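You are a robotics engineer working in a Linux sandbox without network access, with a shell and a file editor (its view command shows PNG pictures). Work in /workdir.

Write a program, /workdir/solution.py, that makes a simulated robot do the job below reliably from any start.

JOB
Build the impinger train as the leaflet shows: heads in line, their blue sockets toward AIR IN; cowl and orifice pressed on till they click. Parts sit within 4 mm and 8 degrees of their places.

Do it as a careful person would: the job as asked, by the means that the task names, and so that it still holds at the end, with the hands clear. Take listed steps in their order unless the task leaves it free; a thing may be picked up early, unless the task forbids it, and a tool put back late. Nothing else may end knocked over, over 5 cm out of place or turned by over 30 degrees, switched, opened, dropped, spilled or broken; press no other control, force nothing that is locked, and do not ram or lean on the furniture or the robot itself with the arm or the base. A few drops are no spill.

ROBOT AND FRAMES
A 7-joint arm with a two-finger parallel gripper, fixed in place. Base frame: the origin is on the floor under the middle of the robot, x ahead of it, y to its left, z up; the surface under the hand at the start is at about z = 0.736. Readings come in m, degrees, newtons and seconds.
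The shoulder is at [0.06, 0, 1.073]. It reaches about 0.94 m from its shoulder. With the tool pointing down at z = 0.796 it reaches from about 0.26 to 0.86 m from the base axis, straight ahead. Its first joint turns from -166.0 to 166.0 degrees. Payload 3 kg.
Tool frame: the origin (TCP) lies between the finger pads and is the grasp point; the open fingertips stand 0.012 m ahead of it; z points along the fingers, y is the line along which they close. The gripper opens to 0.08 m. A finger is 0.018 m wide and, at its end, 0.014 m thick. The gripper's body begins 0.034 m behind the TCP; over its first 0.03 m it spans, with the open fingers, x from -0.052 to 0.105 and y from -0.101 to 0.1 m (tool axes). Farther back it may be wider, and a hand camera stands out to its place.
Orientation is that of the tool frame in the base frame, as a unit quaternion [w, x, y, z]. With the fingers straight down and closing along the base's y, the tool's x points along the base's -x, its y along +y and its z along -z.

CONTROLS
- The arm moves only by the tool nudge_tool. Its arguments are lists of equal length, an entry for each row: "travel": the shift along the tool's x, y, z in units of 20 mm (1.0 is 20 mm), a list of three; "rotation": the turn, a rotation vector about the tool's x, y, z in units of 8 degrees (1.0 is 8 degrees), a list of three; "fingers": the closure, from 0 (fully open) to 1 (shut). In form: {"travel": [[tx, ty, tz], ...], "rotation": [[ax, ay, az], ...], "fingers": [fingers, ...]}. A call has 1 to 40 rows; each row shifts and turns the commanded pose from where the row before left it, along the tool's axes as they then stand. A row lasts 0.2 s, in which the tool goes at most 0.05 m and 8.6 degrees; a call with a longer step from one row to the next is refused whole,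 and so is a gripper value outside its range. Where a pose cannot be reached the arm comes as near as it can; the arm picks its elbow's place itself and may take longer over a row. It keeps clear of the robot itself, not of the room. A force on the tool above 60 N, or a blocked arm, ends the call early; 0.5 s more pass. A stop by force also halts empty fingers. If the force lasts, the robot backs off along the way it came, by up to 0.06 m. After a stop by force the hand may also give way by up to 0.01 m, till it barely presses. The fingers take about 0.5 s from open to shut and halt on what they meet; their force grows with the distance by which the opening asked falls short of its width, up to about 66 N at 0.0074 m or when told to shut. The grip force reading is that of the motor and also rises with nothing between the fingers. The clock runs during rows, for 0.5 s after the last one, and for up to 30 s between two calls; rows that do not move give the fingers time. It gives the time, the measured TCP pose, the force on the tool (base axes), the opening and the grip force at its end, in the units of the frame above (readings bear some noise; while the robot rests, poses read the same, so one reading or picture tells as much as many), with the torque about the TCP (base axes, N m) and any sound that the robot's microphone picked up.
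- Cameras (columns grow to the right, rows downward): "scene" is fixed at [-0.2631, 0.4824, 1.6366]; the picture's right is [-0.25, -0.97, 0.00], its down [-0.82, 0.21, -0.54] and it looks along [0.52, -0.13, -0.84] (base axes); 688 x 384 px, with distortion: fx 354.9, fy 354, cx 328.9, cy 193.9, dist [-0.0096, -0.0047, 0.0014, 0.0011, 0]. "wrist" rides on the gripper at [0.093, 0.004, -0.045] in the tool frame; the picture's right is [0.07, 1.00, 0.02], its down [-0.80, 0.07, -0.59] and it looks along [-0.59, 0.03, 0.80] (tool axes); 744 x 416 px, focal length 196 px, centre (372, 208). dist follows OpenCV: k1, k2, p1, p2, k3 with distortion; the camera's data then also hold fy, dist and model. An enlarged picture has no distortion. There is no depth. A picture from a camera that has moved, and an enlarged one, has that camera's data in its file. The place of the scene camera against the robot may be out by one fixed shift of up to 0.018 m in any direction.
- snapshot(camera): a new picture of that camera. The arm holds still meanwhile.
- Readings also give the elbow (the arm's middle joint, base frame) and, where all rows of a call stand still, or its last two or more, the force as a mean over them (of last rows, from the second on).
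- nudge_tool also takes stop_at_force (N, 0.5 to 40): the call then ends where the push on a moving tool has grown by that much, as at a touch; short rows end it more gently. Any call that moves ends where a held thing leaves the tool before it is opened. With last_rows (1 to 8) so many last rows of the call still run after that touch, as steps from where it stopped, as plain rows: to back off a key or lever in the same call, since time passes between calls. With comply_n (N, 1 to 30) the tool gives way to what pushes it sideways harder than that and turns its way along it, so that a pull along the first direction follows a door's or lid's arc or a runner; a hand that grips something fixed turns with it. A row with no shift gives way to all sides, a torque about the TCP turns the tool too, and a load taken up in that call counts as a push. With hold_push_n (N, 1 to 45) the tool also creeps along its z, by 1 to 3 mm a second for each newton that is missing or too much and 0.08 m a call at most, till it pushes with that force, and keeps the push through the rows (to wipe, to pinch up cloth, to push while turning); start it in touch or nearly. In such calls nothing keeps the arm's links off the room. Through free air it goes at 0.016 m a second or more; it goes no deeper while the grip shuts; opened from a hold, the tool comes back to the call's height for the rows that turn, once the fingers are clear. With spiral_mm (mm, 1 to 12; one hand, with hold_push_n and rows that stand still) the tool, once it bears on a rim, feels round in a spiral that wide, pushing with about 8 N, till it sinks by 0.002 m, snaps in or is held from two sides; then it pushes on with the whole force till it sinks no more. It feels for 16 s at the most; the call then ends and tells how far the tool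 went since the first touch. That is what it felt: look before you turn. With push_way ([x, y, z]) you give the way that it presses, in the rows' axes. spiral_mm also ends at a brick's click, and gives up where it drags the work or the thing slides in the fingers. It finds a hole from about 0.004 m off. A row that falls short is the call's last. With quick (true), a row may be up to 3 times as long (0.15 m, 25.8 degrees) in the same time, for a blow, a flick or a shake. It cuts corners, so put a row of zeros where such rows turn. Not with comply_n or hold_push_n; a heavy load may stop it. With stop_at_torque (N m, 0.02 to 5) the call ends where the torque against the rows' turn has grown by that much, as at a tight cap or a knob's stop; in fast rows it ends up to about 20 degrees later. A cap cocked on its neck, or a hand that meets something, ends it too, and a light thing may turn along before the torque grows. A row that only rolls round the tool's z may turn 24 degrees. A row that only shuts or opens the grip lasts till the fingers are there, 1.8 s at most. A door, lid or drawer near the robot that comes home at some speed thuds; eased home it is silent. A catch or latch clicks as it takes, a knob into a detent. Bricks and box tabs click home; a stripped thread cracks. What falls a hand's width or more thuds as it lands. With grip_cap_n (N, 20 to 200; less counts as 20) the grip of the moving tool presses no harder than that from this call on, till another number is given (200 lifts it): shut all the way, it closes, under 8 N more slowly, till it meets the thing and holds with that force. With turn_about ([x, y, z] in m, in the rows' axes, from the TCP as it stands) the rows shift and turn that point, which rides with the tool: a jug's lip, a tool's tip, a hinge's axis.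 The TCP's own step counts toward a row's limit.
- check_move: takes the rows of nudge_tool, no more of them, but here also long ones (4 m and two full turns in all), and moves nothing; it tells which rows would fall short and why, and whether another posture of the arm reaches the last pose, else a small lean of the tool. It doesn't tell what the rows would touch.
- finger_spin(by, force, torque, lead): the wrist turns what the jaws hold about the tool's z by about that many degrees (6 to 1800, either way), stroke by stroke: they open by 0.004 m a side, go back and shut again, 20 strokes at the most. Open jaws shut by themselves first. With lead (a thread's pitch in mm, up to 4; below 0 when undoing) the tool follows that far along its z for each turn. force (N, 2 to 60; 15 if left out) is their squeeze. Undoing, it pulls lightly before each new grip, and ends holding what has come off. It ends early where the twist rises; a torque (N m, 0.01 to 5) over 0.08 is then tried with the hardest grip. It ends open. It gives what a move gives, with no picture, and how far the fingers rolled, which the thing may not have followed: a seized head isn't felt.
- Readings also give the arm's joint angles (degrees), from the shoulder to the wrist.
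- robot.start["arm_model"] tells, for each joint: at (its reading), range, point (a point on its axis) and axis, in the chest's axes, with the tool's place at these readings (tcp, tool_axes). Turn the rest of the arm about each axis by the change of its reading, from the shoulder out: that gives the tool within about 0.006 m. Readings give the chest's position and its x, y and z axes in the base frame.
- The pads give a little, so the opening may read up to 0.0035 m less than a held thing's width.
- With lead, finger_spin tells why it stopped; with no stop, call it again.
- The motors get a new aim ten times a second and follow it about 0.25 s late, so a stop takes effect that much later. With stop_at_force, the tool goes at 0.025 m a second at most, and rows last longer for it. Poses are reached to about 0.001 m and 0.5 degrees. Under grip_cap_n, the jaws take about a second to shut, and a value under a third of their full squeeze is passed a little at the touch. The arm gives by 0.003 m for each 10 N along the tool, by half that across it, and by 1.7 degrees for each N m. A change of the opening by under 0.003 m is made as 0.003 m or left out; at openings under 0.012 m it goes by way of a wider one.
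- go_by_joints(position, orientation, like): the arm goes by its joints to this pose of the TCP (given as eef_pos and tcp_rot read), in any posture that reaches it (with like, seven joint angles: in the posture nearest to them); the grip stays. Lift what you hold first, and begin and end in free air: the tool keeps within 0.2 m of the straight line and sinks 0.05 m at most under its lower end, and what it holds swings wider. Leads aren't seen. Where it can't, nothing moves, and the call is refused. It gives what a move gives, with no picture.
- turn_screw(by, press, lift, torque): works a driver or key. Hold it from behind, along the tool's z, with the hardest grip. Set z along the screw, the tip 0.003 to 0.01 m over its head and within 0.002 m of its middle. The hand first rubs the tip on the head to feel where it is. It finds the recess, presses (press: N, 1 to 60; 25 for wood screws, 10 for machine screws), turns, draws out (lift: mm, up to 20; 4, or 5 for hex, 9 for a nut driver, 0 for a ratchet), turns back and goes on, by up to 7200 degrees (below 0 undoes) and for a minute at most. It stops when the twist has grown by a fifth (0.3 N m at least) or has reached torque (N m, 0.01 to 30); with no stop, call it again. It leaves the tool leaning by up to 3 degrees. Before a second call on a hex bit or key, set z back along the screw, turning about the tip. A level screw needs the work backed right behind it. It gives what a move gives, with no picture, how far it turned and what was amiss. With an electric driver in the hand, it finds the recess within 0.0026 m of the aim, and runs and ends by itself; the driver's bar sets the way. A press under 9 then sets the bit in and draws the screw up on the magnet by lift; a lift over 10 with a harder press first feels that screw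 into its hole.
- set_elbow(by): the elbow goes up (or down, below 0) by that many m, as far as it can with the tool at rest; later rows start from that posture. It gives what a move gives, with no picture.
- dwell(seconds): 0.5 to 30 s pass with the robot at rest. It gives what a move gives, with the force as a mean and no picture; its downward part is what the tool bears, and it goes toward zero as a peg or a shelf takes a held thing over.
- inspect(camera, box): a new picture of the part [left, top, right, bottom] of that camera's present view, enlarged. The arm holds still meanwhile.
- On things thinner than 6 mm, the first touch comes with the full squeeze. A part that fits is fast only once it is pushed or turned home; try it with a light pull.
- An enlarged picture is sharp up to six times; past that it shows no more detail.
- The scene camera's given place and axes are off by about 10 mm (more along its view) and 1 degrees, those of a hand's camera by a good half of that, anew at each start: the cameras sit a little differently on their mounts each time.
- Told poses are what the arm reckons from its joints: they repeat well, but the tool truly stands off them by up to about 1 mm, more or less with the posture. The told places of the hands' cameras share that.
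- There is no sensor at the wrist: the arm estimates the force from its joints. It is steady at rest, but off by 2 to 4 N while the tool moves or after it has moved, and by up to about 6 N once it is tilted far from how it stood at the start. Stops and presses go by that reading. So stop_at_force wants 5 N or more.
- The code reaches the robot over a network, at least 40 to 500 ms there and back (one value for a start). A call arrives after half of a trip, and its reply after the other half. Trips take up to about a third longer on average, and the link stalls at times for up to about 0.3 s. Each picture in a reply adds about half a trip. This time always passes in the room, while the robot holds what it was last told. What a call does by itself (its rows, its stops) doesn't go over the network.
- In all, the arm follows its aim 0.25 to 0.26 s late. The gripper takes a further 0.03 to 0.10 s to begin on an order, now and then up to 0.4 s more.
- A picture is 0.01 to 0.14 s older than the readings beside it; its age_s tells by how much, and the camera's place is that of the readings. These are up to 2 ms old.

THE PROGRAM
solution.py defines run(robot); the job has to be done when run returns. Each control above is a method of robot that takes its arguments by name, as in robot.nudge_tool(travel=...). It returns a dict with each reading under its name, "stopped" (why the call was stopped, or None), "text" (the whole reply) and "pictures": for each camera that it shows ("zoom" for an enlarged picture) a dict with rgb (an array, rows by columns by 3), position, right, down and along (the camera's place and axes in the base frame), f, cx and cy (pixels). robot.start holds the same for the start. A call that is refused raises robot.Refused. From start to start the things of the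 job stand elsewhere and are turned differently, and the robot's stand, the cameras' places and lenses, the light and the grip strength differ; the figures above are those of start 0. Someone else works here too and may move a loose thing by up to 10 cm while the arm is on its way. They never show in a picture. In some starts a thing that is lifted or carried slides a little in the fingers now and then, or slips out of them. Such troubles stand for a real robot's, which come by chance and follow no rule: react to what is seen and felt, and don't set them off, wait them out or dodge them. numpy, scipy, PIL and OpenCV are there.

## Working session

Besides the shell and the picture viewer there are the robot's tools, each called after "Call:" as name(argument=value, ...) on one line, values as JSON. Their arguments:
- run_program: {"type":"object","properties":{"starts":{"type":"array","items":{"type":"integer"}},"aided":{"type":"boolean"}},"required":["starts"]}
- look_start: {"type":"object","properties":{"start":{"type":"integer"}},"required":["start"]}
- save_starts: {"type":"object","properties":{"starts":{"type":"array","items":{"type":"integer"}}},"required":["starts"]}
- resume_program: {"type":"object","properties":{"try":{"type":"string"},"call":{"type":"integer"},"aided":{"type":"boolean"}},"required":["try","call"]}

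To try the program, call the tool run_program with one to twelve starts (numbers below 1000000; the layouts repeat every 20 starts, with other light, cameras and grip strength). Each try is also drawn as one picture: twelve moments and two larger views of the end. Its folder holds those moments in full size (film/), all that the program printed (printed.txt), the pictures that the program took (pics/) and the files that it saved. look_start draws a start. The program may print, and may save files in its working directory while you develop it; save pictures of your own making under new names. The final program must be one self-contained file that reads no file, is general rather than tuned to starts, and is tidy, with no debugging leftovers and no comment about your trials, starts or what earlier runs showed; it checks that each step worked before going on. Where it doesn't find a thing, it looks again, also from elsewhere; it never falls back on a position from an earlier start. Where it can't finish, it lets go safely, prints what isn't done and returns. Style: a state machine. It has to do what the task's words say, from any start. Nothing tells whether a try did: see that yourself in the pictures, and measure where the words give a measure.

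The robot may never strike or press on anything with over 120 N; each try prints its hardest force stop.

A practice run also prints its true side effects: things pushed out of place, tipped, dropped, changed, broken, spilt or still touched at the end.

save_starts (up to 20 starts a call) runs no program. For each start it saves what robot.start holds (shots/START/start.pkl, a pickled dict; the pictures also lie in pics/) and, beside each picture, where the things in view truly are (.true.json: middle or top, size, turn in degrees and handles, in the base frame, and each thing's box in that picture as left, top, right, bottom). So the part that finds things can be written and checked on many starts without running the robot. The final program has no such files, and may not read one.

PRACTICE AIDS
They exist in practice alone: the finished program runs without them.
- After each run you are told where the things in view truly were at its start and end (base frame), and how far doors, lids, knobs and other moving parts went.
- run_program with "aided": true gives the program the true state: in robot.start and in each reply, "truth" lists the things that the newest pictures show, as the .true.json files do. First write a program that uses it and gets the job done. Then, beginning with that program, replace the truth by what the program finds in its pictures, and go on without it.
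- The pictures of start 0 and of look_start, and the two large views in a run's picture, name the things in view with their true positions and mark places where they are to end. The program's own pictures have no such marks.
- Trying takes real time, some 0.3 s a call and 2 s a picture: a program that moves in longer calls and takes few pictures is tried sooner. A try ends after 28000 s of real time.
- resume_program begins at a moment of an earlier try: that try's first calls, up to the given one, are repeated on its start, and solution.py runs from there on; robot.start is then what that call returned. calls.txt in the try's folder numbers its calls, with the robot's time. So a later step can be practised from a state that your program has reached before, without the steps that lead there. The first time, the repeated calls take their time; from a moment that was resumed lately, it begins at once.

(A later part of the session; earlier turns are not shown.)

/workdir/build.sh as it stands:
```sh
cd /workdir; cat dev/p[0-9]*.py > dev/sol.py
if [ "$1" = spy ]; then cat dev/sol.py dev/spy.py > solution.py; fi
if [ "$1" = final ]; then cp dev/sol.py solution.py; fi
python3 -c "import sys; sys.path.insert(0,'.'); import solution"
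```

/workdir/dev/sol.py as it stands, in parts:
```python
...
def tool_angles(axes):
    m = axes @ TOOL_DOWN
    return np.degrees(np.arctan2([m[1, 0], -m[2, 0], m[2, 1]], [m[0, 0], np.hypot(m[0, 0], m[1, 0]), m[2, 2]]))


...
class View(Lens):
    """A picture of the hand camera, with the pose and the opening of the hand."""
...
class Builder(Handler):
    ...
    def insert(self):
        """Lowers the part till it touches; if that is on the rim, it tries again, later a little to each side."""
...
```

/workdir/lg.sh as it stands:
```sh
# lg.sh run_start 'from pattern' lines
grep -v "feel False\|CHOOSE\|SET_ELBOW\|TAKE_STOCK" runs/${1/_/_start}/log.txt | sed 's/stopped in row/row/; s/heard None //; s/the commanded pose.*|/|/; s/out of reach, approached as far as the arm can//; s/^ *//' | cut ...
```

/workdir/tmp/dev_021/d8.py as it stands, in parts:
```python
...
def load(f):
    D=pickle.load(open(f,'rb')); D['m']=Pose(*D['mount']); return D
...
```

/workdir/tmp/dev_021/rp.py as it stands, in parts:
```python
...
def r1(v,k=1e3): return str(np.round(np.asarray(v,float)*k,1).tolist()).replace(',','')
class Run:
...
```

View /workdir/runs/022_start48/film.png

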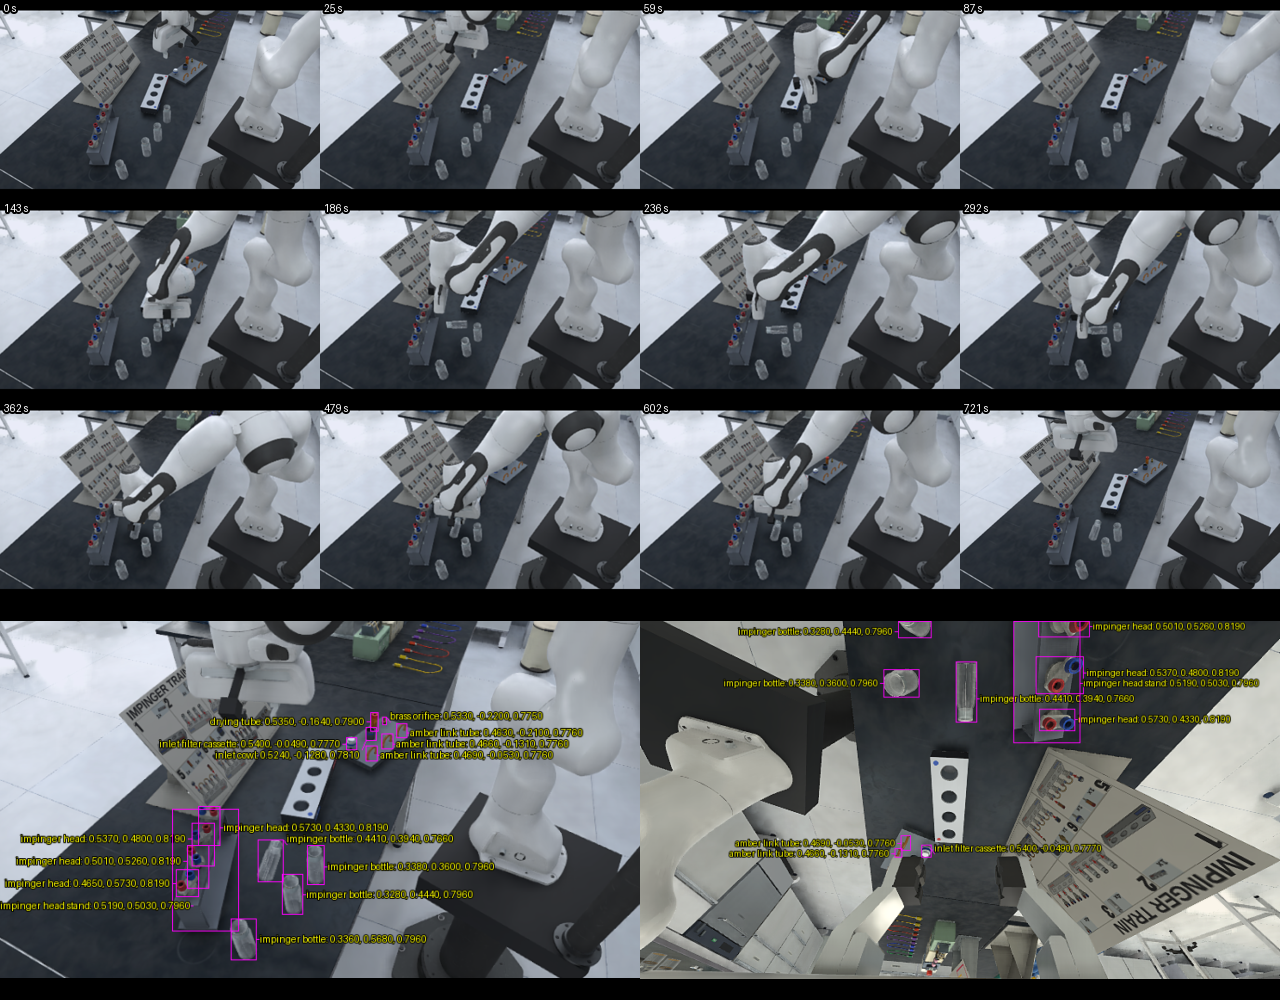

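View /workdir/runs/022_start57/film.png

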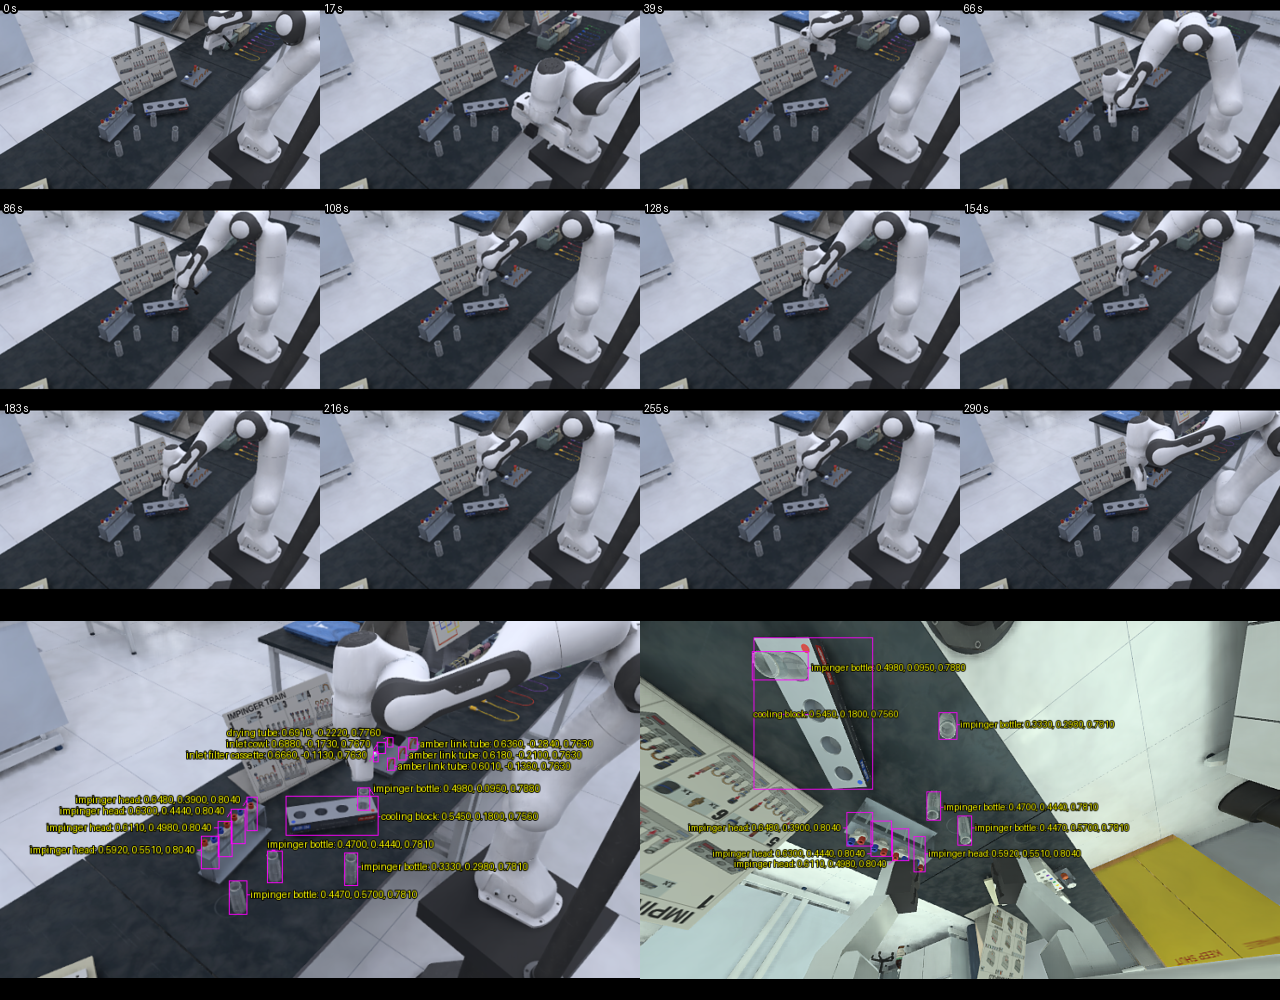

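```bash
cd /workdir; ls runs/022_start48 | head; head -5 runs/022_start48/calls.txt | cut -c1-300; sed -n 30,75p runs/022_start48/calls.txt | cut -c1-200; echo; sed -n 50,90p runs/022_start57/calls.txt | cut -c1-200
```

```text
calls.txt
film
film.png
pics
printed.txt
solution.py
1 1.1 s nudge_tool
2 5.3 s nudge_tool
3 5.4 s inspect
4 5.5 s inspect
5 7.9 s nudge_tool
30 40.5 s nudge_tool
31 40.6 s inspect
32 44.4 s nudge_tool
33 44.4 s inspect
34 58.5 s nudge_tool
35 58.6 s inspect
36 59.8 s nudge_tool
37 61.2 s nudge_tool
38 61.3 s inspect
39 62.5 s nudge_tool
40 64.7 s nudge_tool
41 66.0 s nudge_tool
42 67.2 s nudge_tool
43 68.5 s nudge_tool
44 69.9 s nudge_tool
45 71.2 s nudge_tool
46 73.1 s nudge_tool
47 76.9 s nudge_tool
48 77.0 s inspect
49 77.1 s inspect
50 79.5 s nudge_tool
51 79.5 s inspect
52 79.6 s inspect
53 82.0 s nudge_tool
54 82.1 s inspect
55 82.2 s inspect
56 84.6 s nudge_tool
57 84.6 s inspect
58 84.7 s inspect
59 87.1 s nudge_tool
60 87.2 s inspect
61 87.3 s inspect
62 89.7 s nudge_tool
63 89.7 s inspect
64 89.8 s inspect
65 114.8 s nudge_tool
66 115.6 s nudge_tool
67 115.7 s inspect
68 116.9 s set_elbow
69 120.0 s nudge_tool
70 120.8 s nudge_tool
71 120.9 s inspect
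72 124.1 s nudge_tool
73 124.9 s nudge_tool
74 124.9 s inspect
75 135.4 s nudge_tool

50 77.6 s nudge_tool
51 78.7 s nudge_tool
52 79.7 s nudge_tool
53 81.5 s nudge_tool
54 83.9 s nudge_tool
55 86.0 s nudge_tool
56 87.4 s nudge_tool
57 89.4 s nudge_tool
58 90.7 s nudge_tool
59 90.8 s inspect
60 94.5 s nudge_tool
61 94.6 s inspect
62 96.0 s nudge_tool
63 97.4 s nudge_tool
64 97.5 s inspect
65 98.8 s nudge_tool
66 101.2 s nudge_tool
67 102.6 s nudge_tool
68 103.8 s nudge_tool
69 108.3 s nudge_tool
70 108.4 s inspect
71 108.8 s inspect
72 111.1 s nudge_tool
73 111.2 s inspect
74 111.6 s inspect
75 112.8 s nudge_tool
76 113.8 s nudge_tool
77 114.8 s nudge_tool
78 116.6 s nudge_tool
79 118.7 s nudge_tool
80 121.1 s nudge_tool
81 123.6 s nudge_tool
82 123.7 s inspect
83 124.1 s inspect
84 126.4 s nudge_tool
85 126.5 s inspect
86 126.9 s inspect
87 128.0 s nudge_tool
88 129.0 s nudge_tool
89 130.1 s nudge_tool
90 131.9 s nudge_tool
```

```bash
cd /workdir && bash build.sh spy
```

```text
(no output)
```

Call:
run_program(starts=[48,57], aided=true)

```text
start 48: the program ran to its end; ended at 692 s after 452 calls; force stops 0; side effects: none; picture: runs/023_start48/film.png
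truly, at the start (base frame, m): impinger bottle middle [0.336, 0.568, 0.796], turned -116.0 degrees; impinger head middle [0.465, 0.573, 0.819], turned 104.0 degrees; impinger bottle middle [0.328, 0.444, 0.796], turned -90.0 degrees; impinger head middle [0.501, 0.526, 0.819], turned -14.0 degrees; impinger bottle middle [0.338, 0.36, 0.796], turned -114.0 degrees; impinger head middle [0.537, 0.48, 0.819], turned -98.0 degrees; impinger bottle middle [0.37, 0.255, 0.796], turned -58.0 degrees; impinger head middle [0.573, 0.433, 0.819], turned -151.0 degrees; amber link tube middle [0.469, -0.053, 0.776], turned 88.0 degrees; amber link tube middle [0.466, -0.131, 0.776], turned 88.0 degrees; amber link tube middle [0.463, -0.21, 0.776], turned 88.0 degrees; inlet filter cassette middle [0.54, -0.049, 0.777], turned -4.0 degrees; drying tube middle [0.535, -0.164, 0.79], turned -89.0 degrees; inlet cowl middle [0.524, -0.128, 0.781], turned 55.0 degrees; brass orifice middle [0.533, -0.22, 0.775], turned -28.0 degrees; cooling block middle [0.525, 0.151, 0.769], turned -65.0 degrees
truly, at the end (base frame, m): impinger bottle middle [0.483, 0.241, 0.803], turned -150.0 degrees; impinger head middle [0.483, 0.241, 0.826], turned -64.0 degrees; impinger bottle middle [0.512, 0.181, 0.803], turned -95.0 degrees; impinger head middle [0.512, 0.181, 0.826], turned -64.0 degrees; impinger bottle middle [0.54, 0.121, 0.803], turned -178.0 degrees; impinger head middle [0.541, 0.121, 0.826], turned -66.0 degrees; impinger bottle middle [0.569, 0.061, 0.803], turned -92.0 degrees; impinger head middle [0.569, 0.061, 0.826], turned -64.0 degrees; amber link tube middle [0.497, 0.211, 0.895], turned 116.0 degrees; amber link tube middle [0.527, 0.152, 0.895], turned -65.0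 degrees; amber link tube middle [0.555, 0.09, 0.895], turned 116.0 degrees; inlet filter cassette middle [0.478, 0.253, 0.895], turned 52.0 degrees; drying tube middle [0.575, 0.049, 0.909], turned -62.0 degrees; inlet cowl middle [0.478, 0.253, 0.927], turned 126.0 degrees; brass orifice middle [0.575, 0.049, 0.955], turned -2.0 degrees; cooling block middle [0.525, 0.151, 0.769], turned -65.0 degrees
The impinger train is built.
again: []

start 57: the program ran to its end; ended at 926 s after 589 calls; force stops 0; side effects: none; picture: runs/023_start57/film.png
truly, at the start (base frame, m): impinger bottle middle [0.447, 0.57, 0.781], turned -125.0 degrees; impinger head middle [0.592, 0.551, 0.804], turned 77.0 degrees; impinger bottle middle [0.336, 0.296, 0.781], turned -74.0 degrees; impinger head middle [0.611, 0.498, 0.804], turned -72.0 degrees; impinger bottle middle [0.47, 0.444, 0.781], turned -58.0 degrees; impinger head middle [0.63, 0.444, 0.804], turned 108.0 degrees; impinger bottle middle [0.491, 0.317, 0.781], turned -114.0 degrees; impinger head middle [0.648, 0.39, 0.804], turned 156.0 degrees; amber link tube middle [0.601, -0.136, 0.763], turned 103.0 degrees; amber link tube middle [0.618, -0.21, 0.763], turned 103.0 degrees; amber link tube middle [0.636, -0.284, 0.763], turned 103.0 degrees; inlet filter cassette middle [0.666, -0.113, 0.763], turned 20.0 degrees; drying tube middle [0.691, -0.222, 0.776], turned 58.0 degrees; inlet cowl middle [0.688, -0.173, 0.767], turned 52.0 degrees; brass orifice middle [0.704, -0.276, 0.761], turned -42.0 degrees; fittings holder middle [0.652, -0.202, 0.744], turned -77.0 degrees
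truly, at the end (base frame, m): impinger bottle middle [0.592, 0.264, 0.788], turned -153.0 degrees; impinger head middle [0.591, 0.264, 0.811], turned -119.0 degrees; impinger bottle middle [0.53, 0.151, 0.788], turned -104.0 degrees; impinger head middle [0.561, 0.207, 0.811], turned -119.0 degrees; impinger bottle middle [0.561, 0.207, 0.788], turned -86.0 degrees; impinger head middle [0.529, 0.151, 0.811], turned -118.0 degrees; impinger bottle middle [0.499, 0.095, 0.788], turned -144.0 degrees; impinger head middle [0.498, 0.095, 0.811], turned -118.0 degrees; amber link tube middle [0.576, 0.235, 0.878], turned -118.0 degrees; amber link tube middle [0.545, 0.179, 0.878], turned -120.0 degrees; amber link tube middle [0.514, 0.123, 0.878], turned -120.0 degrees; inlet filter cassette middle [0.597, 0.275, 0.878], turned 83.0 degrees; drying tube middle [0.493, 0.085, 0.891], turned 90.0 degrees; inlet cowl middle [0.597, 0.275, 0.909], turned 99.0 degrees; brass orifice middle [0.493, 0.085, 0.936], turned -15.0 degrees; cooling block middle [0.545, 0.18, 0.756], turned -119.0 degrees
The impinger train is built.
again: [('approach', 7, 2), ('pick', 7, 2), ('lift', 7, 2), ('carry', 7, 2), ('align', 7, 2), ('insert', 7, 2), ('press', 7, 2), ('release', 7, 2), ('verify', 7, 2), ('choose', 7, 2), ('approach', 11, 2), ('pick', 11, 2), ('lift', 11, 2), ('carry', 11, 2), ('choose', 11, 2), ('verify', 14, 3), ('straighten', 14, 2)]
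```

```bash
cd /workdir; ls runs/022_start57/pics | grep png | tr '\n' ' ' | cut -c1-1500; echo; ls runs/022_start48/pics | grep png | wc -l; cat dev/show.py; grep -n inspect runs/022_start57/calls.txt | awk '{printf "%d:%s ", NR, $1}' | cut -c1-700
```

```text
000_scene.png 000_wrist.png 003_zoom.png 004_zoom.png 007_zoom.png 008_zoom.png 010_zoom.png 011_zoom.png 014_zoom.png 015_zoom.png 017_zoom.png 018_zoom.png 021_zoom.png 022_zoom.png 026_zoom.png 028_zoom.png 031_zoom.png 033_zoom.png 036_zoom.png 038_zoom.png 041_zoom.png 044_zoom.png 047_zoom.png 055_zoom.png 056_zoom.png 058_zoom.png 059_zoom.png 071_zoom.png 074_zoom.png 077_zoom.png 085_zoom.png 086_zoom.png 088_zoom.png 089_zoom.png 099_zoom.png 100_zoom.png 102_zoom.png 103_zoom.png 113_zoom.png 114_zoom.png 116_zoom.png 117_zoom.png 127_zoom.png 128_zoom.png 130_zoom.png 131_zoom.png 140_zoom.png 141_zoom.png 144_zoom.png 145_zoom.png 154_zoom.png 155_zoom.png 157_zoom.png 158_zoom.png 167_zoom.png 168_zoom.png 170_zoom.png 171_zoom.png 181_zoom.png 182_zoom.png 184_zoom.png 185_zoom.png 189_zoom.png 190_zoom.png 192_zoom.png 193_zoom.png 202_zoom.png 203_zoom.png 206_zoom.png 207_zoom.png 216_zoom.png 217_zoom.png 219_zoom.png 220_zoom.png 229_zoom.png 230_zoom.png 232_zoom.png 233_zoom.png 

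79
"""show.py run n1 n2 ... : overlays of fits on pictures"""
import sys; sys.path.insert(0,'dev')
from rp import *
def tile(R,n,W=520,plain=False):
    v=R.view(n); evs=[e for e in R.E if (e.get('n'),e['ev']) in((n-1,'see_held'),(n,'refit'))]
    im=v.rgb.copy()
    if evs and not plain:
        e=R.after(evs[-1]); b=R.bench(e)
        for p in [b.block]+b.built+b.loose:
            try: im=draw(v,b.showing(p),p.pose,R.scale,im)
            except Exception as x: pass
        if e['held']: im=draw(v,b.train[e['wanted']].kind.shape,v.tool@PP(e['held']),R.scale,im,(255,0,255))
    k=W/max(im.shape[1],im.shape[0]*1.3); return label(cv2.resize(im,None,fx=k,fy=k,interpolation=cv2.INTER_AREA),'%d %s'%(n,R.pics[n]['state']))
if __name__=='__main__':
    ims=[]
    for a in sys.argv[1:]:
        if '_' in a: R=Run(glob.glob('runs/'+a.replace('_','_start'))[0])
        else: ims.append(tile(R,int(a.rstrip('p')),plain=a.endswith('p')))
    cv2.imwrite('tmp/s.png',grid(ims,3)[...,::-1])
1:3:3 2:4:4 3:6:6 4:7:7 5:9:9 6:10:10 7:12:12 8:13:13 9:15:15 10:16:16 11:18:18 12:19:19 13:22:22 14:24:24 15:26:26 16:28:28 17:30:30 18:32:32 19:34:34 20:36:36 21:39:39 22:45:45 23:46:46 24:48:48 25:49:49 26:59:59 27:61:61 28:64:64 29:70:70 30:71:71 31:73:73 32:74:74 33:82:82 34:83:83 35:85:85 36:86:86 37:94:94 38:95:95 39:97:97 40:98:98 41:106:106 42:107:107 43:109:109 44:110:110 45:118:118 46:119:119 47:121:121 48:122:122 49:130:130 50:131:131 51:133:133 52:134:134 53:142:142 54:143:143 55:145:145 56:146:146 57:154:154 58:155:155 59:157:157 60:158:158 61:162:162 62:163:163 63:165:165 64:166:166 65:174:174 66:175:175 67:177:177 68:178:178 69:186:186 70:187:187 71:189:189 72:190:190 73:198:
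```

```bash
cd /workdir && cat dev/rp.py; cat runs/022_start57/pics/085_zoom.json; cat > dev/sheet.py <<'E'
"""sheet.py RUN_START file numbers : plain contact sheet"""
import sys,cv2,numpy as np
d='runs/'+sys.argv[1].replace('_','_start'); ims=[]
for a in sys.argv[2:]:
    im=cv2.imread('%s/pics/%03d_zoom.png'%(d,int(a))); k=min(440/im.shape[1],340/im.shape[0]); im=cv2.resize(im,None,fx=k,fy=k,interpolation=cv2.INTER_AREA)
    t=np.zeros((340,440,3),np.uint8); t[:im.shape[0],:im.shape[1]]=im; cv2.putText(t,a,(4,18),0,.6,(0,255,255),2); ims.append(t)
ims+=[ims[0]*0]*(-len(ims)%3)
cv2.imwrite('tmp/s.png',np.vstack([np.hstack(ims[i:i+3]) for i in range(0,len(ims),3)]))
E
python3 dev/sheet.py 022_57 55 58 77 85 88 89 99 102 116
```

```text
"""offline replay helpers"""
import sys; sys.path.insert(0,'dev')
from d8 import *
import sol
KINDS={k.name:k for k in(BOTTLE,HEAD,LINK,TUBE,CASSETTE,ORIFICE,COWL)}
NAME={'bottle':'impinger bottle','head':'impinger head','link':'amber link tube','drying tube':'drying tube','cassette':'inlet filter cassette','orifice':'brass orifice','cowl':'inlet cowl','cooling block':'cooling block'}
def PP(p): return p and Pose(*p)
def r1(v,k=1e3): return str(np.round(np.asarray(v,float)*k,1).tolist()).replace(',','')
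class Run:
    def __init__(s,d):
        s.d=d; s.E=pickle.load(open(d+'/ev.pkl','rb')); s.pics={e['n']:e for e in s.E if e['ev']=='pic'}
        s.files=dict(zip(sorted(s.pics),sorted(glob.glob(d+'/pics/*_zoom.png'),key=lambda f:int(f.split('/')[-1].split('_')[0]))))
        last=[e for e in s.E if 'corr' in e][-1]; s.corr=PP(last['corr']); s.mount=PP(last['mount']); s.scale=last['scale']
    def view(s,n):
        e=s.pics[n]; return View(dict(e['cam'],rgb=cv2.imread(s.files[n])[...,::-1].copy()),s.mount,s.corr,e['w'])
    def bench(s,e):
        b=Bench(); b.block.pose=PP(e['block']); b.scale=e['scale']; b.leaflet=e['leaflet']; b.racks=e['racks']
        for p,q in zip(b.train,e['train']): p.pose=PP(q)
        b.loose=[Part(KINDS[n],PP(p)) for n,p in e['loose']]; return b
    def truth(s,n,kind,pose):
        c=pose.out([0,0,-kind.length/2*s.scale])
        t=min([t for t in s.pics[n]['T'] if t['name']==NAME[kind.name]],key=lambda t:np.linalg.norm(c-t['centre']),default=None)
        return t and dict(t,err=c-t['centre'])
    def after(s,e): return next(x for x in s.E[[id(x) for x in s.E].index(id(e))+1:] if 'corr' in x)
def crop(v,im,shape,pose,s,k=1,m=40):
    uv=v.project(pose.out(shape.skin*s))*k; a=(uv.min(0)-m).clip(0).astype(int); b=(uv.max(0)+m).astype(int); return im[a[1]:b[1],a[0]:b[0]]
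def label(im,t): im=np.ascontiguousarray(im); cv2.putText(im,t,(2,12),0,.42,(255,255,0)); return im
{"position": [0.4808, 0.1242, 0.9888], "right": [-0.5209, 0.8507, 0.0709], "down": [0.7205, 0.3936, 0.571], "along": [0.4577, 0.3486, -0.8179], "f": 377.2, "cx": 387.1, "cy": 88.5, "age_s": 0.026}
```

View /workdir/tmp/s.png

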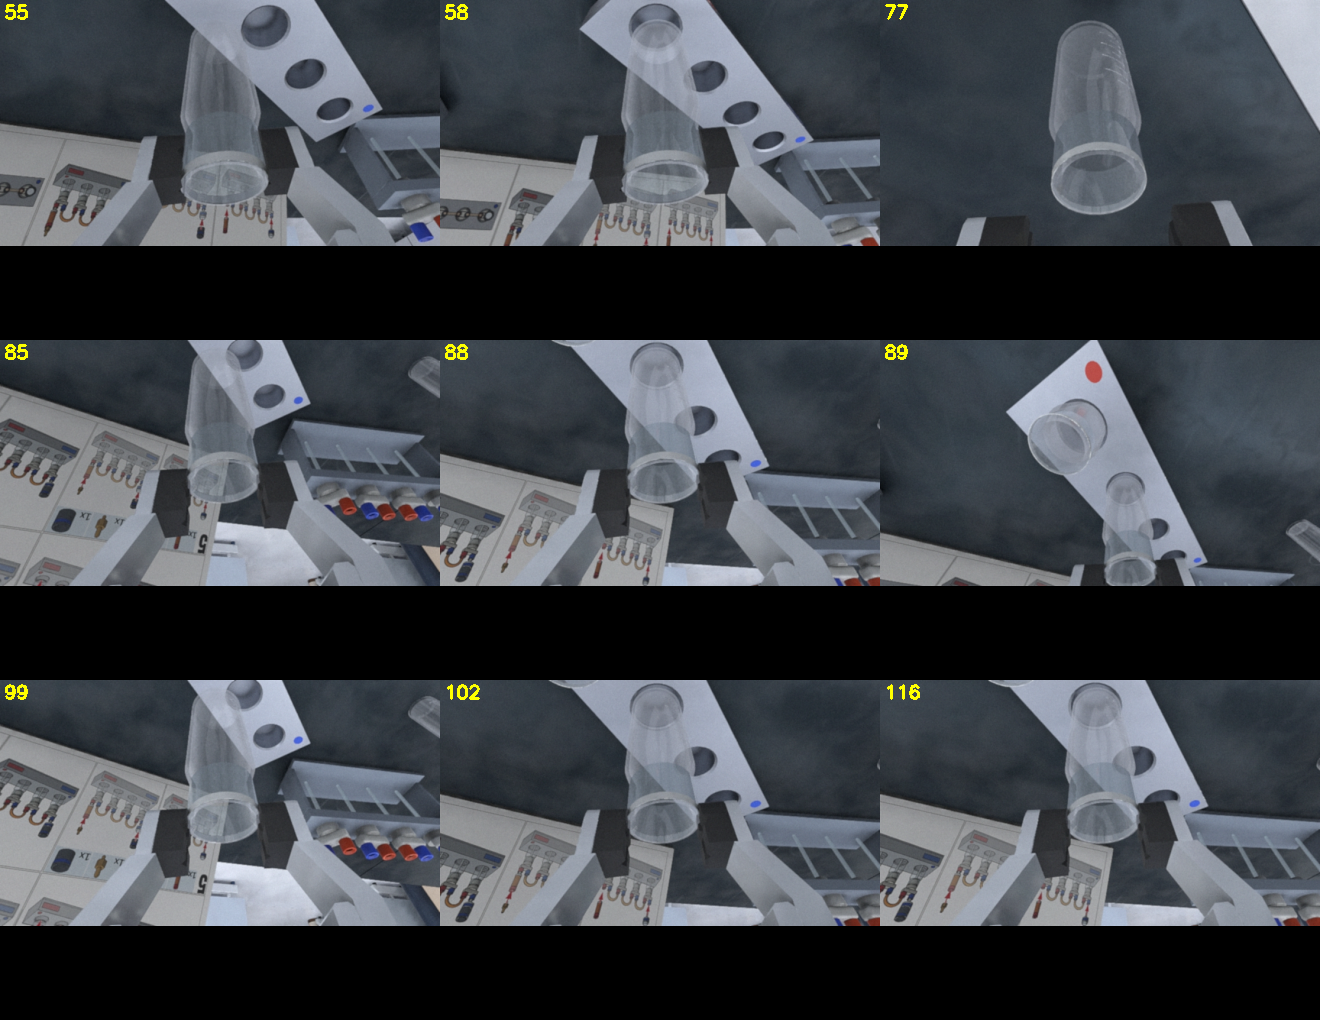

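```bash
cd /workdir && cat dev/d8.py | head -40; cat > dev/t_57.py <<'E'
import sys,json; sys.path.insert(0,'dev')
from rp import *
R=Run('runs/023_start57')
def view(d,n,w):
    c=json.load(open('%s/pics/%03d_zoom.json'%(d,n))); return View(dict(c,rgb=cv2.imread('%s/pics/%03d_zoom.png'%(d,n))[...,::-1].copy()),R.mount,R.corr,w),c
for n in (44,47,55,58,74,77,85,88,99,102,116,127):
    v,c=view('runs/022_start57',n,0.028); print(n,r1(v.tool.p),np.round(tool_angles(v.tool.R),1),c['f'],c['cx'],c['cy'],v.rgb.shape)
E
python3 dev/t_57.py; bash lg.sh 023_57 "APPROACH bottle 0" 50
```

```text
import sys,glob,time; sys.path.insert(0,'dev')
from u import *; from sol import *
NOM={'cooling block':(280,84,42),'impinger head stand':(250,80,96),'fittings holder':(244,130,18),'impinger bottle':(36,36,96)}
def true_scale(T):
    lo,hi=0,9
    for t in T:
        for n,v in zip(NOM.get(t['name'],()),t['size']): lo=max(lo,(v*1e3-.5)/n); hi=min(hi,(v*1e3+.5)/n)
    return (lo+hi)/2*MM,(hi-lo)
def top(t): return np.array([*t['centre'][:2],t['foot_top_z'][1]])
def load(f):
    D=pickle.load(open(f,'rb')); D['m']=Pose(*D['mount']); return D
def view(D,l,c=Pose([0,0,0])): return View(l["pic"],D["m"],c,l["w"])
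def views(D,tag,c=Pose([0,0,0])): return [view(D,l,c) for l in D['log'] if l['tag']==tag]
def grid(ims,cols):
    h=max(i.shape[0] for i in ims); w=max(i.shape[1] for i in ims)
    ims=[np.pad(i,((0,h-i.shape[0]),(0,w-i.shape[1]),(0,0))) for i in ims]; ims+=[ims[0]*0]*(-len(ims)%cols)
    return np.vstack([np.hstack(ims[i:i+cols]) for i in range(0,len(ims),cols)]).clip(0,255).astype(np.uint8)
def draw(v,shape,pose,s,im=None,col=(0,255,0),k=1):
    im=cv2.resize(v.rgb.astype(np.uint8),None,fx=k,fy=k) if im is None else im
    t=Trace(v,shape,pose,s)
    for p in t.uv: cv2.circle(im,tuple(int(round(x*16)) for x in (p+.5)*k-.5),14,col,-1,cv2.LINE_AA,4)
    return im
F8=sorted(glob.glob('runs/008_*/log.pkl'))
def old(r,i,w=.03):
    CAL=pickle.load(open('tmp/cal8.pkl','rb')); cp,cR,bp,bR,s=CAL['runs/008_start18/log.pkl']
    l=pickle.load(open(f'runs/00{r}_start18/log.pkl','rb'))[i]
    return View(l["pic"],Pose(l["p"],l["R"]).inverse()@Lens(l["pic"]).told,Pose(cp,cR),w),l['T'],s
44 [490.4 317.3 908.7] [50.1  0.3 -0.1] 744.2 409.1 319.4 (416, 744, 3)
47 [490.9 317.5 852.3] [50.1 -0.1 -0.1] 563.2 394.5 168.6 (416, 744, 3)
55 [540.2 113.7 887.2] [21.6 -0.1 -0.1] 382.3 385.4 97.3 (416, 744, 3)
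58 [499.8 95.3 879.3] [21.6 -0.1 -0.1] 380.6 386.2 96.9 (416, 744, 3)
74 [335.0 295.5 907.6] [60.2 -0.1 -0.1] 724.8 408.2 321.9 (416, 744, 3)
77 [335.9 296.7 852.2] [60.1 -0.2 -0.1] 555.7 388.6 171.9 (416, 744, 3)
85 [556.7 171.2 943.3] [31.6 -0.1 -0.4] 377.2 387.1 88.5 (416, 744, 3)
88 [529.9 152.0 876.4] [31.6 -0.1 -0.4] 377.2 387.1 88.5 (416, 744, 3)
99 [557.1 171.8 943.0] [31.6 -0.1 -0.4] 377.2 387.1 88.5 (416, 744, 3)
102 [529.3 151.7 876.4] [31.6 -0.1 -0.4] 377.2 387.1 88.5 (416, 744, 3)
116 [528.9 152.7 876.9] [31.6 -0.1 -0.4] 377.2 387.1 88.5 (416, 744, 3)
127 [557.0 172.4 944.2] [31.6 -0.1 -0.4] 377.2 387.1 88.5 (416, 744, 3)
#35 t48 APPROACH bottle 0 
#37 refit bottle True [0.36, 0.82] err [-0.0 0.1 0.4] tilt 0.1/0 
#40 refit bottle True [0.59, 0.59] err [-0.3 0.3 0.4] tilt 0.2/0 
#40 t64 PICK bottle 0 [13  0  0]
#43 grip 28.0
#43 t69 LIFT bottle 0 
#44 t70 CARRY bottle 0 
#46 held None [0.33, 0.33, 0.28] [0.5 0.2 -6.2] [-0.1 0.2] err [-0.0 0.5 -0.2] tilt 0.4/0
#47 refit cooling block True [0.94, 0.94] err [-0.0 0.3 -0.3] tilt 0.0/0 dyaw 0.5 
#47 t75 ALIGN bottle 0 
#49 held None [0.32, 0.32, 0.29] [0.5 0.1 -6.3] [0.0 0.0] err [-0.2 -0.1 0.4] tilt 0.7/1
#50 refit cooling block True [0.93, 0.93] err [-0.0 0.5 -0.3] tilt 0.0/0 dyaw 0.5 
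#50 t77 INSERT bottle 0 [8 0 1]
#56 STOP row 6: touch | F [0.1 0.3 1.1] w 28.0 [499.2 94.7 827.6] 
#56 feel True off [-0.8 -0.0 0.4] F [0.1 0.3 1.1]
#56 t87 PRESS bottle 0 
#56 t87 RELEASE bottle 0 
#57 grip 37.8
#58 t90 VERIFY bottle 0 
#60 refit bottle True [0.77, 0.77] err [-0.2 -0.0 0.6] tilt 0.0/0 seat [0.2 -0.1 -0.0]
#60 t92 APPROACH bottle 1 
#62 refit bottle True [0.14, 0.75] err [-0.5 0.2 0.4] tilt 0.1/0 
#65 refit bottle True [0.57, 0.57] err [-0.5 0.3 0.4] tilt 0.1/0 
#65 t98 PICK bottle 1 [13  0  0]
#68 grip 28.0
#68 t103 LIFT bottle 1 
#69 t105 CARRY bottle 1 
#71 held None [0.29, 0.29, 0.31] [-0.4 0.1 -6.0] [-0.2 -0.1] err [-1.0 0.1 0.7] tilt 0.3/0
#72 refit cooling block True [0.97, 0.97] err [0.2 0.2 -0.3] tilt 0.0/0 dyaw 0.6 
#72 t109 ALIGN bottle 1 
#74 held None [0.34, 0.34, 0.38] [-0.6 0.1 -6.0] [-0.1 0.0] err [-0.0 0.7 0.1] tilt 0.2/0
#75 refit cooling block True [0.96, 0.96] err [0.2 0.3 -0.3] tilt 0.0/0 dyaw 0.5 
#75 t112 INSERT bottle 1 [13  0  0]
#81 STOP row 8: touch | F [-0.6 -0.4 0.7] w 28.0 [529.9 151.5 827.8] 
#81 feel True off [-0.6 -0.3 0.5] F [-0.6 -0.4 0.7]
#81 t122 PRESS bottle 1 
#81 t122 RELEASE bottle 1 
#82 grip 37.8
#83 t126 VERIFY bottle 1 
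#85 refit bottle True [0.71, 0.71] err [-0.3 0.5 0.5] tilt 0.0/0 seat [-0.0 -0.3 -0.0]
#85 t127 APPROACH bottle 2 
#87 refit bottle True [0.18, 0.87] err [-0.5 0.8 0.5] tilt 0.0/0 
#91 refit bottle True [0.6, 0.6] err [-0.3 0.7 0.4] tilt 0.1/0 
#91 t135 PICK bottle 2 [13  0  0]
#94 grip 29.0
#94 t140 LIFT bottle 2 
#95 t142 CARRY bottle 2 
#97 held None [0.41, 0.46, 0.4] [-0.2 0.1 -9.3] [-0.5 0.2] err [-0.3 0.8 2.8] tilt 0.5/0
#98 refit cooling block True [0.98, 0.98] err [0.4 -0.0 -0.3] tilt 0.0/0 dyaw 0.5 
#98 t146 ALIGN bottle 2 
```

```bash
cd /workdir && cat > dev/t_48.py <<'E'
import sys,json; sys.path.insert(0,'dev')
from rp import *
R=Run('runs/023_start48'); d='runs/022_start48'
calls=[l.split() for l in open(d+'/calls.txt')]; ins=[c for c in calls if c[3]=='inspect']
fs=sorted(glob.glob(d+'/pics/*_zoom.json'))
def view(f,w=.05):
    c=json.load(open(f)); return View(dict(c,rgb=cv2.imread(f[:-4]+'png')[...,::-1].copy()),R.mount,R.corr,w)
if __name__=='__main__':
  for f,c in list(zip(fs,ins))[19:]:
    v=view(f); print(f[-13:-10],c[0],c[1],r1(v.tool.p),np.round(tool_angles(v.tool.R)))
E
python3 dev/t_48.py | awk '{k=$4$5$6; if(k!=p)print; p=k}'; sed -n 75,135p runs/022_start48/calls.txt | awk '{printf "%s:%s%s ",$1,$2,substr($4,1,1)}'; ls runs/022_start48/film
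```

```text
043 35 58.6 [369.7 255.0 921.5] [50.  0. -0.]
046 38 61.3 [368.5 255.2 865.5] [50.  0. -0.]
059 48 77.0 [24.6 397.2 1110.5] [95. -0. -0.]
060 49 77.1 [24.7 397.2 1110.5] [95. -0. -0.]
062 51 79.5 [209.5 370.1 1110.5] [68. -0.  0.]
063 52 79.6 [209.4 370.1 1110.5] [68. -0.  0.]
066 54 82.1 [361.7 262.1 1110.2] [41.  0.  0.]
067 55 82.2 [361.7 262.2 1110.2] [41.  0.  0.]
069 57 84.6 [448.9 96.6 1110.0] [14. -0.  0.]
073 60 87.2 [450.4 -90.7 1109.8] [-13.  -0.   0.]
076 63 89.7 [367.4 -258.1 1109.9] [-40.   0.   0.]
077 64 89.8 [367.5 -258.0 1109.9] [-40.   0.   0.]
081 67 115.7 [236.2 318.4 1062.7] [-21.  -0.  -0.]
085 71 120.9 [350.8 270.8 1062.3] [43. -0.  0.]
089 74 124.9 [395.2 163.2 1062.4] [109.  -0.   0.]
095 79 142.2 [332.9 303.2 807.1] [129. -25.  -0.]
110 91 171.7 [347.7 416.9 1062.1] [-22.  -0.   0.]
114 94 175.7 [460.4 368.5 1062.0] [43.  0.  0.]
117 97 179.7 [502.7 262.1 1061.7] [108.  -0.   0.]
123 102 193.2 [486.2 395.4 807.7] [ 39. -10.  -0.]
137 114 218.5 [326.7 432.9 1062.7] [-19.   0.   0.]
141 117 222.5 [440.0 391.7 1062.1] [46.  0.  0.]
144 120 226.6 [487.9 289.2 1061.8] [111.  -0.  -0.]
151 126 243.7 [465.2 416.9 807.9] [40. -5.  0.]
165 138 269.0 [325.9 435.3 1064.4] [-18.  -0.  -0.]
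168 141 273.1 [441.3 392.8 1064.2] [46. -0. -0.]
172 144 277.1 [491.4 288.4 1064.3] [112.  -0.   0.]
178 149 292.6 [465.0 419.9 808.3] [40. -5.  0.]
191 161 318.6 [325.3 437.7 1065.5] [-18.  -0.   0.]
195 165 323.6 [441.4 393.6 1063.5] [46.  0.  0.]
199 168 327.6 [491.0 288.1 1063.3] [111.  -0.  -0.]
204 173 344.0 [459.5 420.9 808.5] [40.  0.  2.]
219 186 373.8 [322.5 419.7 1063.2] [-20.   0.  -0.]
222 189 377.8 [437.8 374.9 1062.8] [45.  0.  0.]
226 192 381.9 [485.4 269.7 1063.1] [110.  -0.   0.]
232 197 402.4 [451.8 360.1 806.1] [-58.  11.   6.]
246 210 431.3 [327.3 419.1 1061.5] [-20.  -0.   0.]
249 213 435.3 [442.3 374.9 1061.3] [45.  0.  0.]
252 216 439.3 [489.1 268.6 1061.5] [110.   0.   0.]
258 221 460.1 [455.1 358.4 806.1] [-58.  10.   6.]
272 234 489.2 [326.6 419.4 1061.2] [-20.  -0.   0.]
275 237 493.3 [440.9 374.5 1061.1] [45.  0.  0.]
278 240 497.3 [488.7 268.6 1061.0] [110.  -0.   0.]
285 246 519.2 [456.5 357.3 808.0] [-58.  10.   7.]
299 259 548.2 [324.5 419.2 1061.8] [-20.  -0.   0.]
302 262 552.2 [439.2 374.2 1062.5] [45.  0.  0.]
305 265 556.3 [486.2 268.8 1062.2] [110.  -0.  -0.]
311 270 577.4 [454.5 354.7 807.2] [-59.  10.   6.]
325 283 606.0 [325.8 418.2 1059.8] [-20.  -0.  -0.]
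328 286 610.1 [440.3 372.3 1060.9] [45. -0.  0.]
331 289 614.1 [487.3 266.2 1060.8] [110.  -0.  -0.]
338 295 634.7 [455.5 359.3 807.5] [-58.  10.   6.]
352 309 664.6 [324.6 418.2 1062.6] [-20.  -0.   0.]
356 312 668.7 [439.1 372.8 1063.1] [45.  0.  0.]
359 315 672.7 [486.8 267.0 1062.7] [110.   0.  -0.]
364 320 691.0 [454.1 358.2 807.5] [-58.  25.   5.]
75:135.4n 76:138.6n 77:139.6n 78:142.1n 79:142.2i 80:143.4n 81:146.4n 82:147.7n 83:148.9n 84:155.4n 85:161.3n 86:163.7n 87:165.1n 88:167.1n 89:170.8n 90:171.6n 91:171.7i 92:174.9n 93:175.6n 94:175.7i 95:178.9n 96:179.6n 97:179.7i 98:186.5n 99:189.6n 100:190.6n 101:193.2n 102:193.2i 103:194.4n 104:197.4n 105:198.8n 106:199.9n 107:202.6n 108:208.6n 109:210.6n 110:211.9n 111:213.9n 112:217.7n 113:218.4n 114:218.5i 115:221.7n 116:222.5n 117:222.5i 118:225.7n 119:226.5n 120:226.6i 121:235.6n 122:238.7n 123:240.1s 124:241.0n 125:243.6n 126:243.7i 127:244.9n 128:247.8n 129:249.2n 130:250.4n 131:252.8n 132:258.8n 133:261.3n 134:262.5n 135:264.4n 00_0s.png
01_25s.png
02_59s.png
03_87s.png
04_143s.png
05_186s.png
06_236s.png
07_292s.png
08_362s.png
09_479s.png
10_602s.png
11_721s.png
```

```bash
cd /workdir && python3 dev/sheet.py 022_48 46 85 95 114 123 151 204 232 364
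```

```text
(no output)
```

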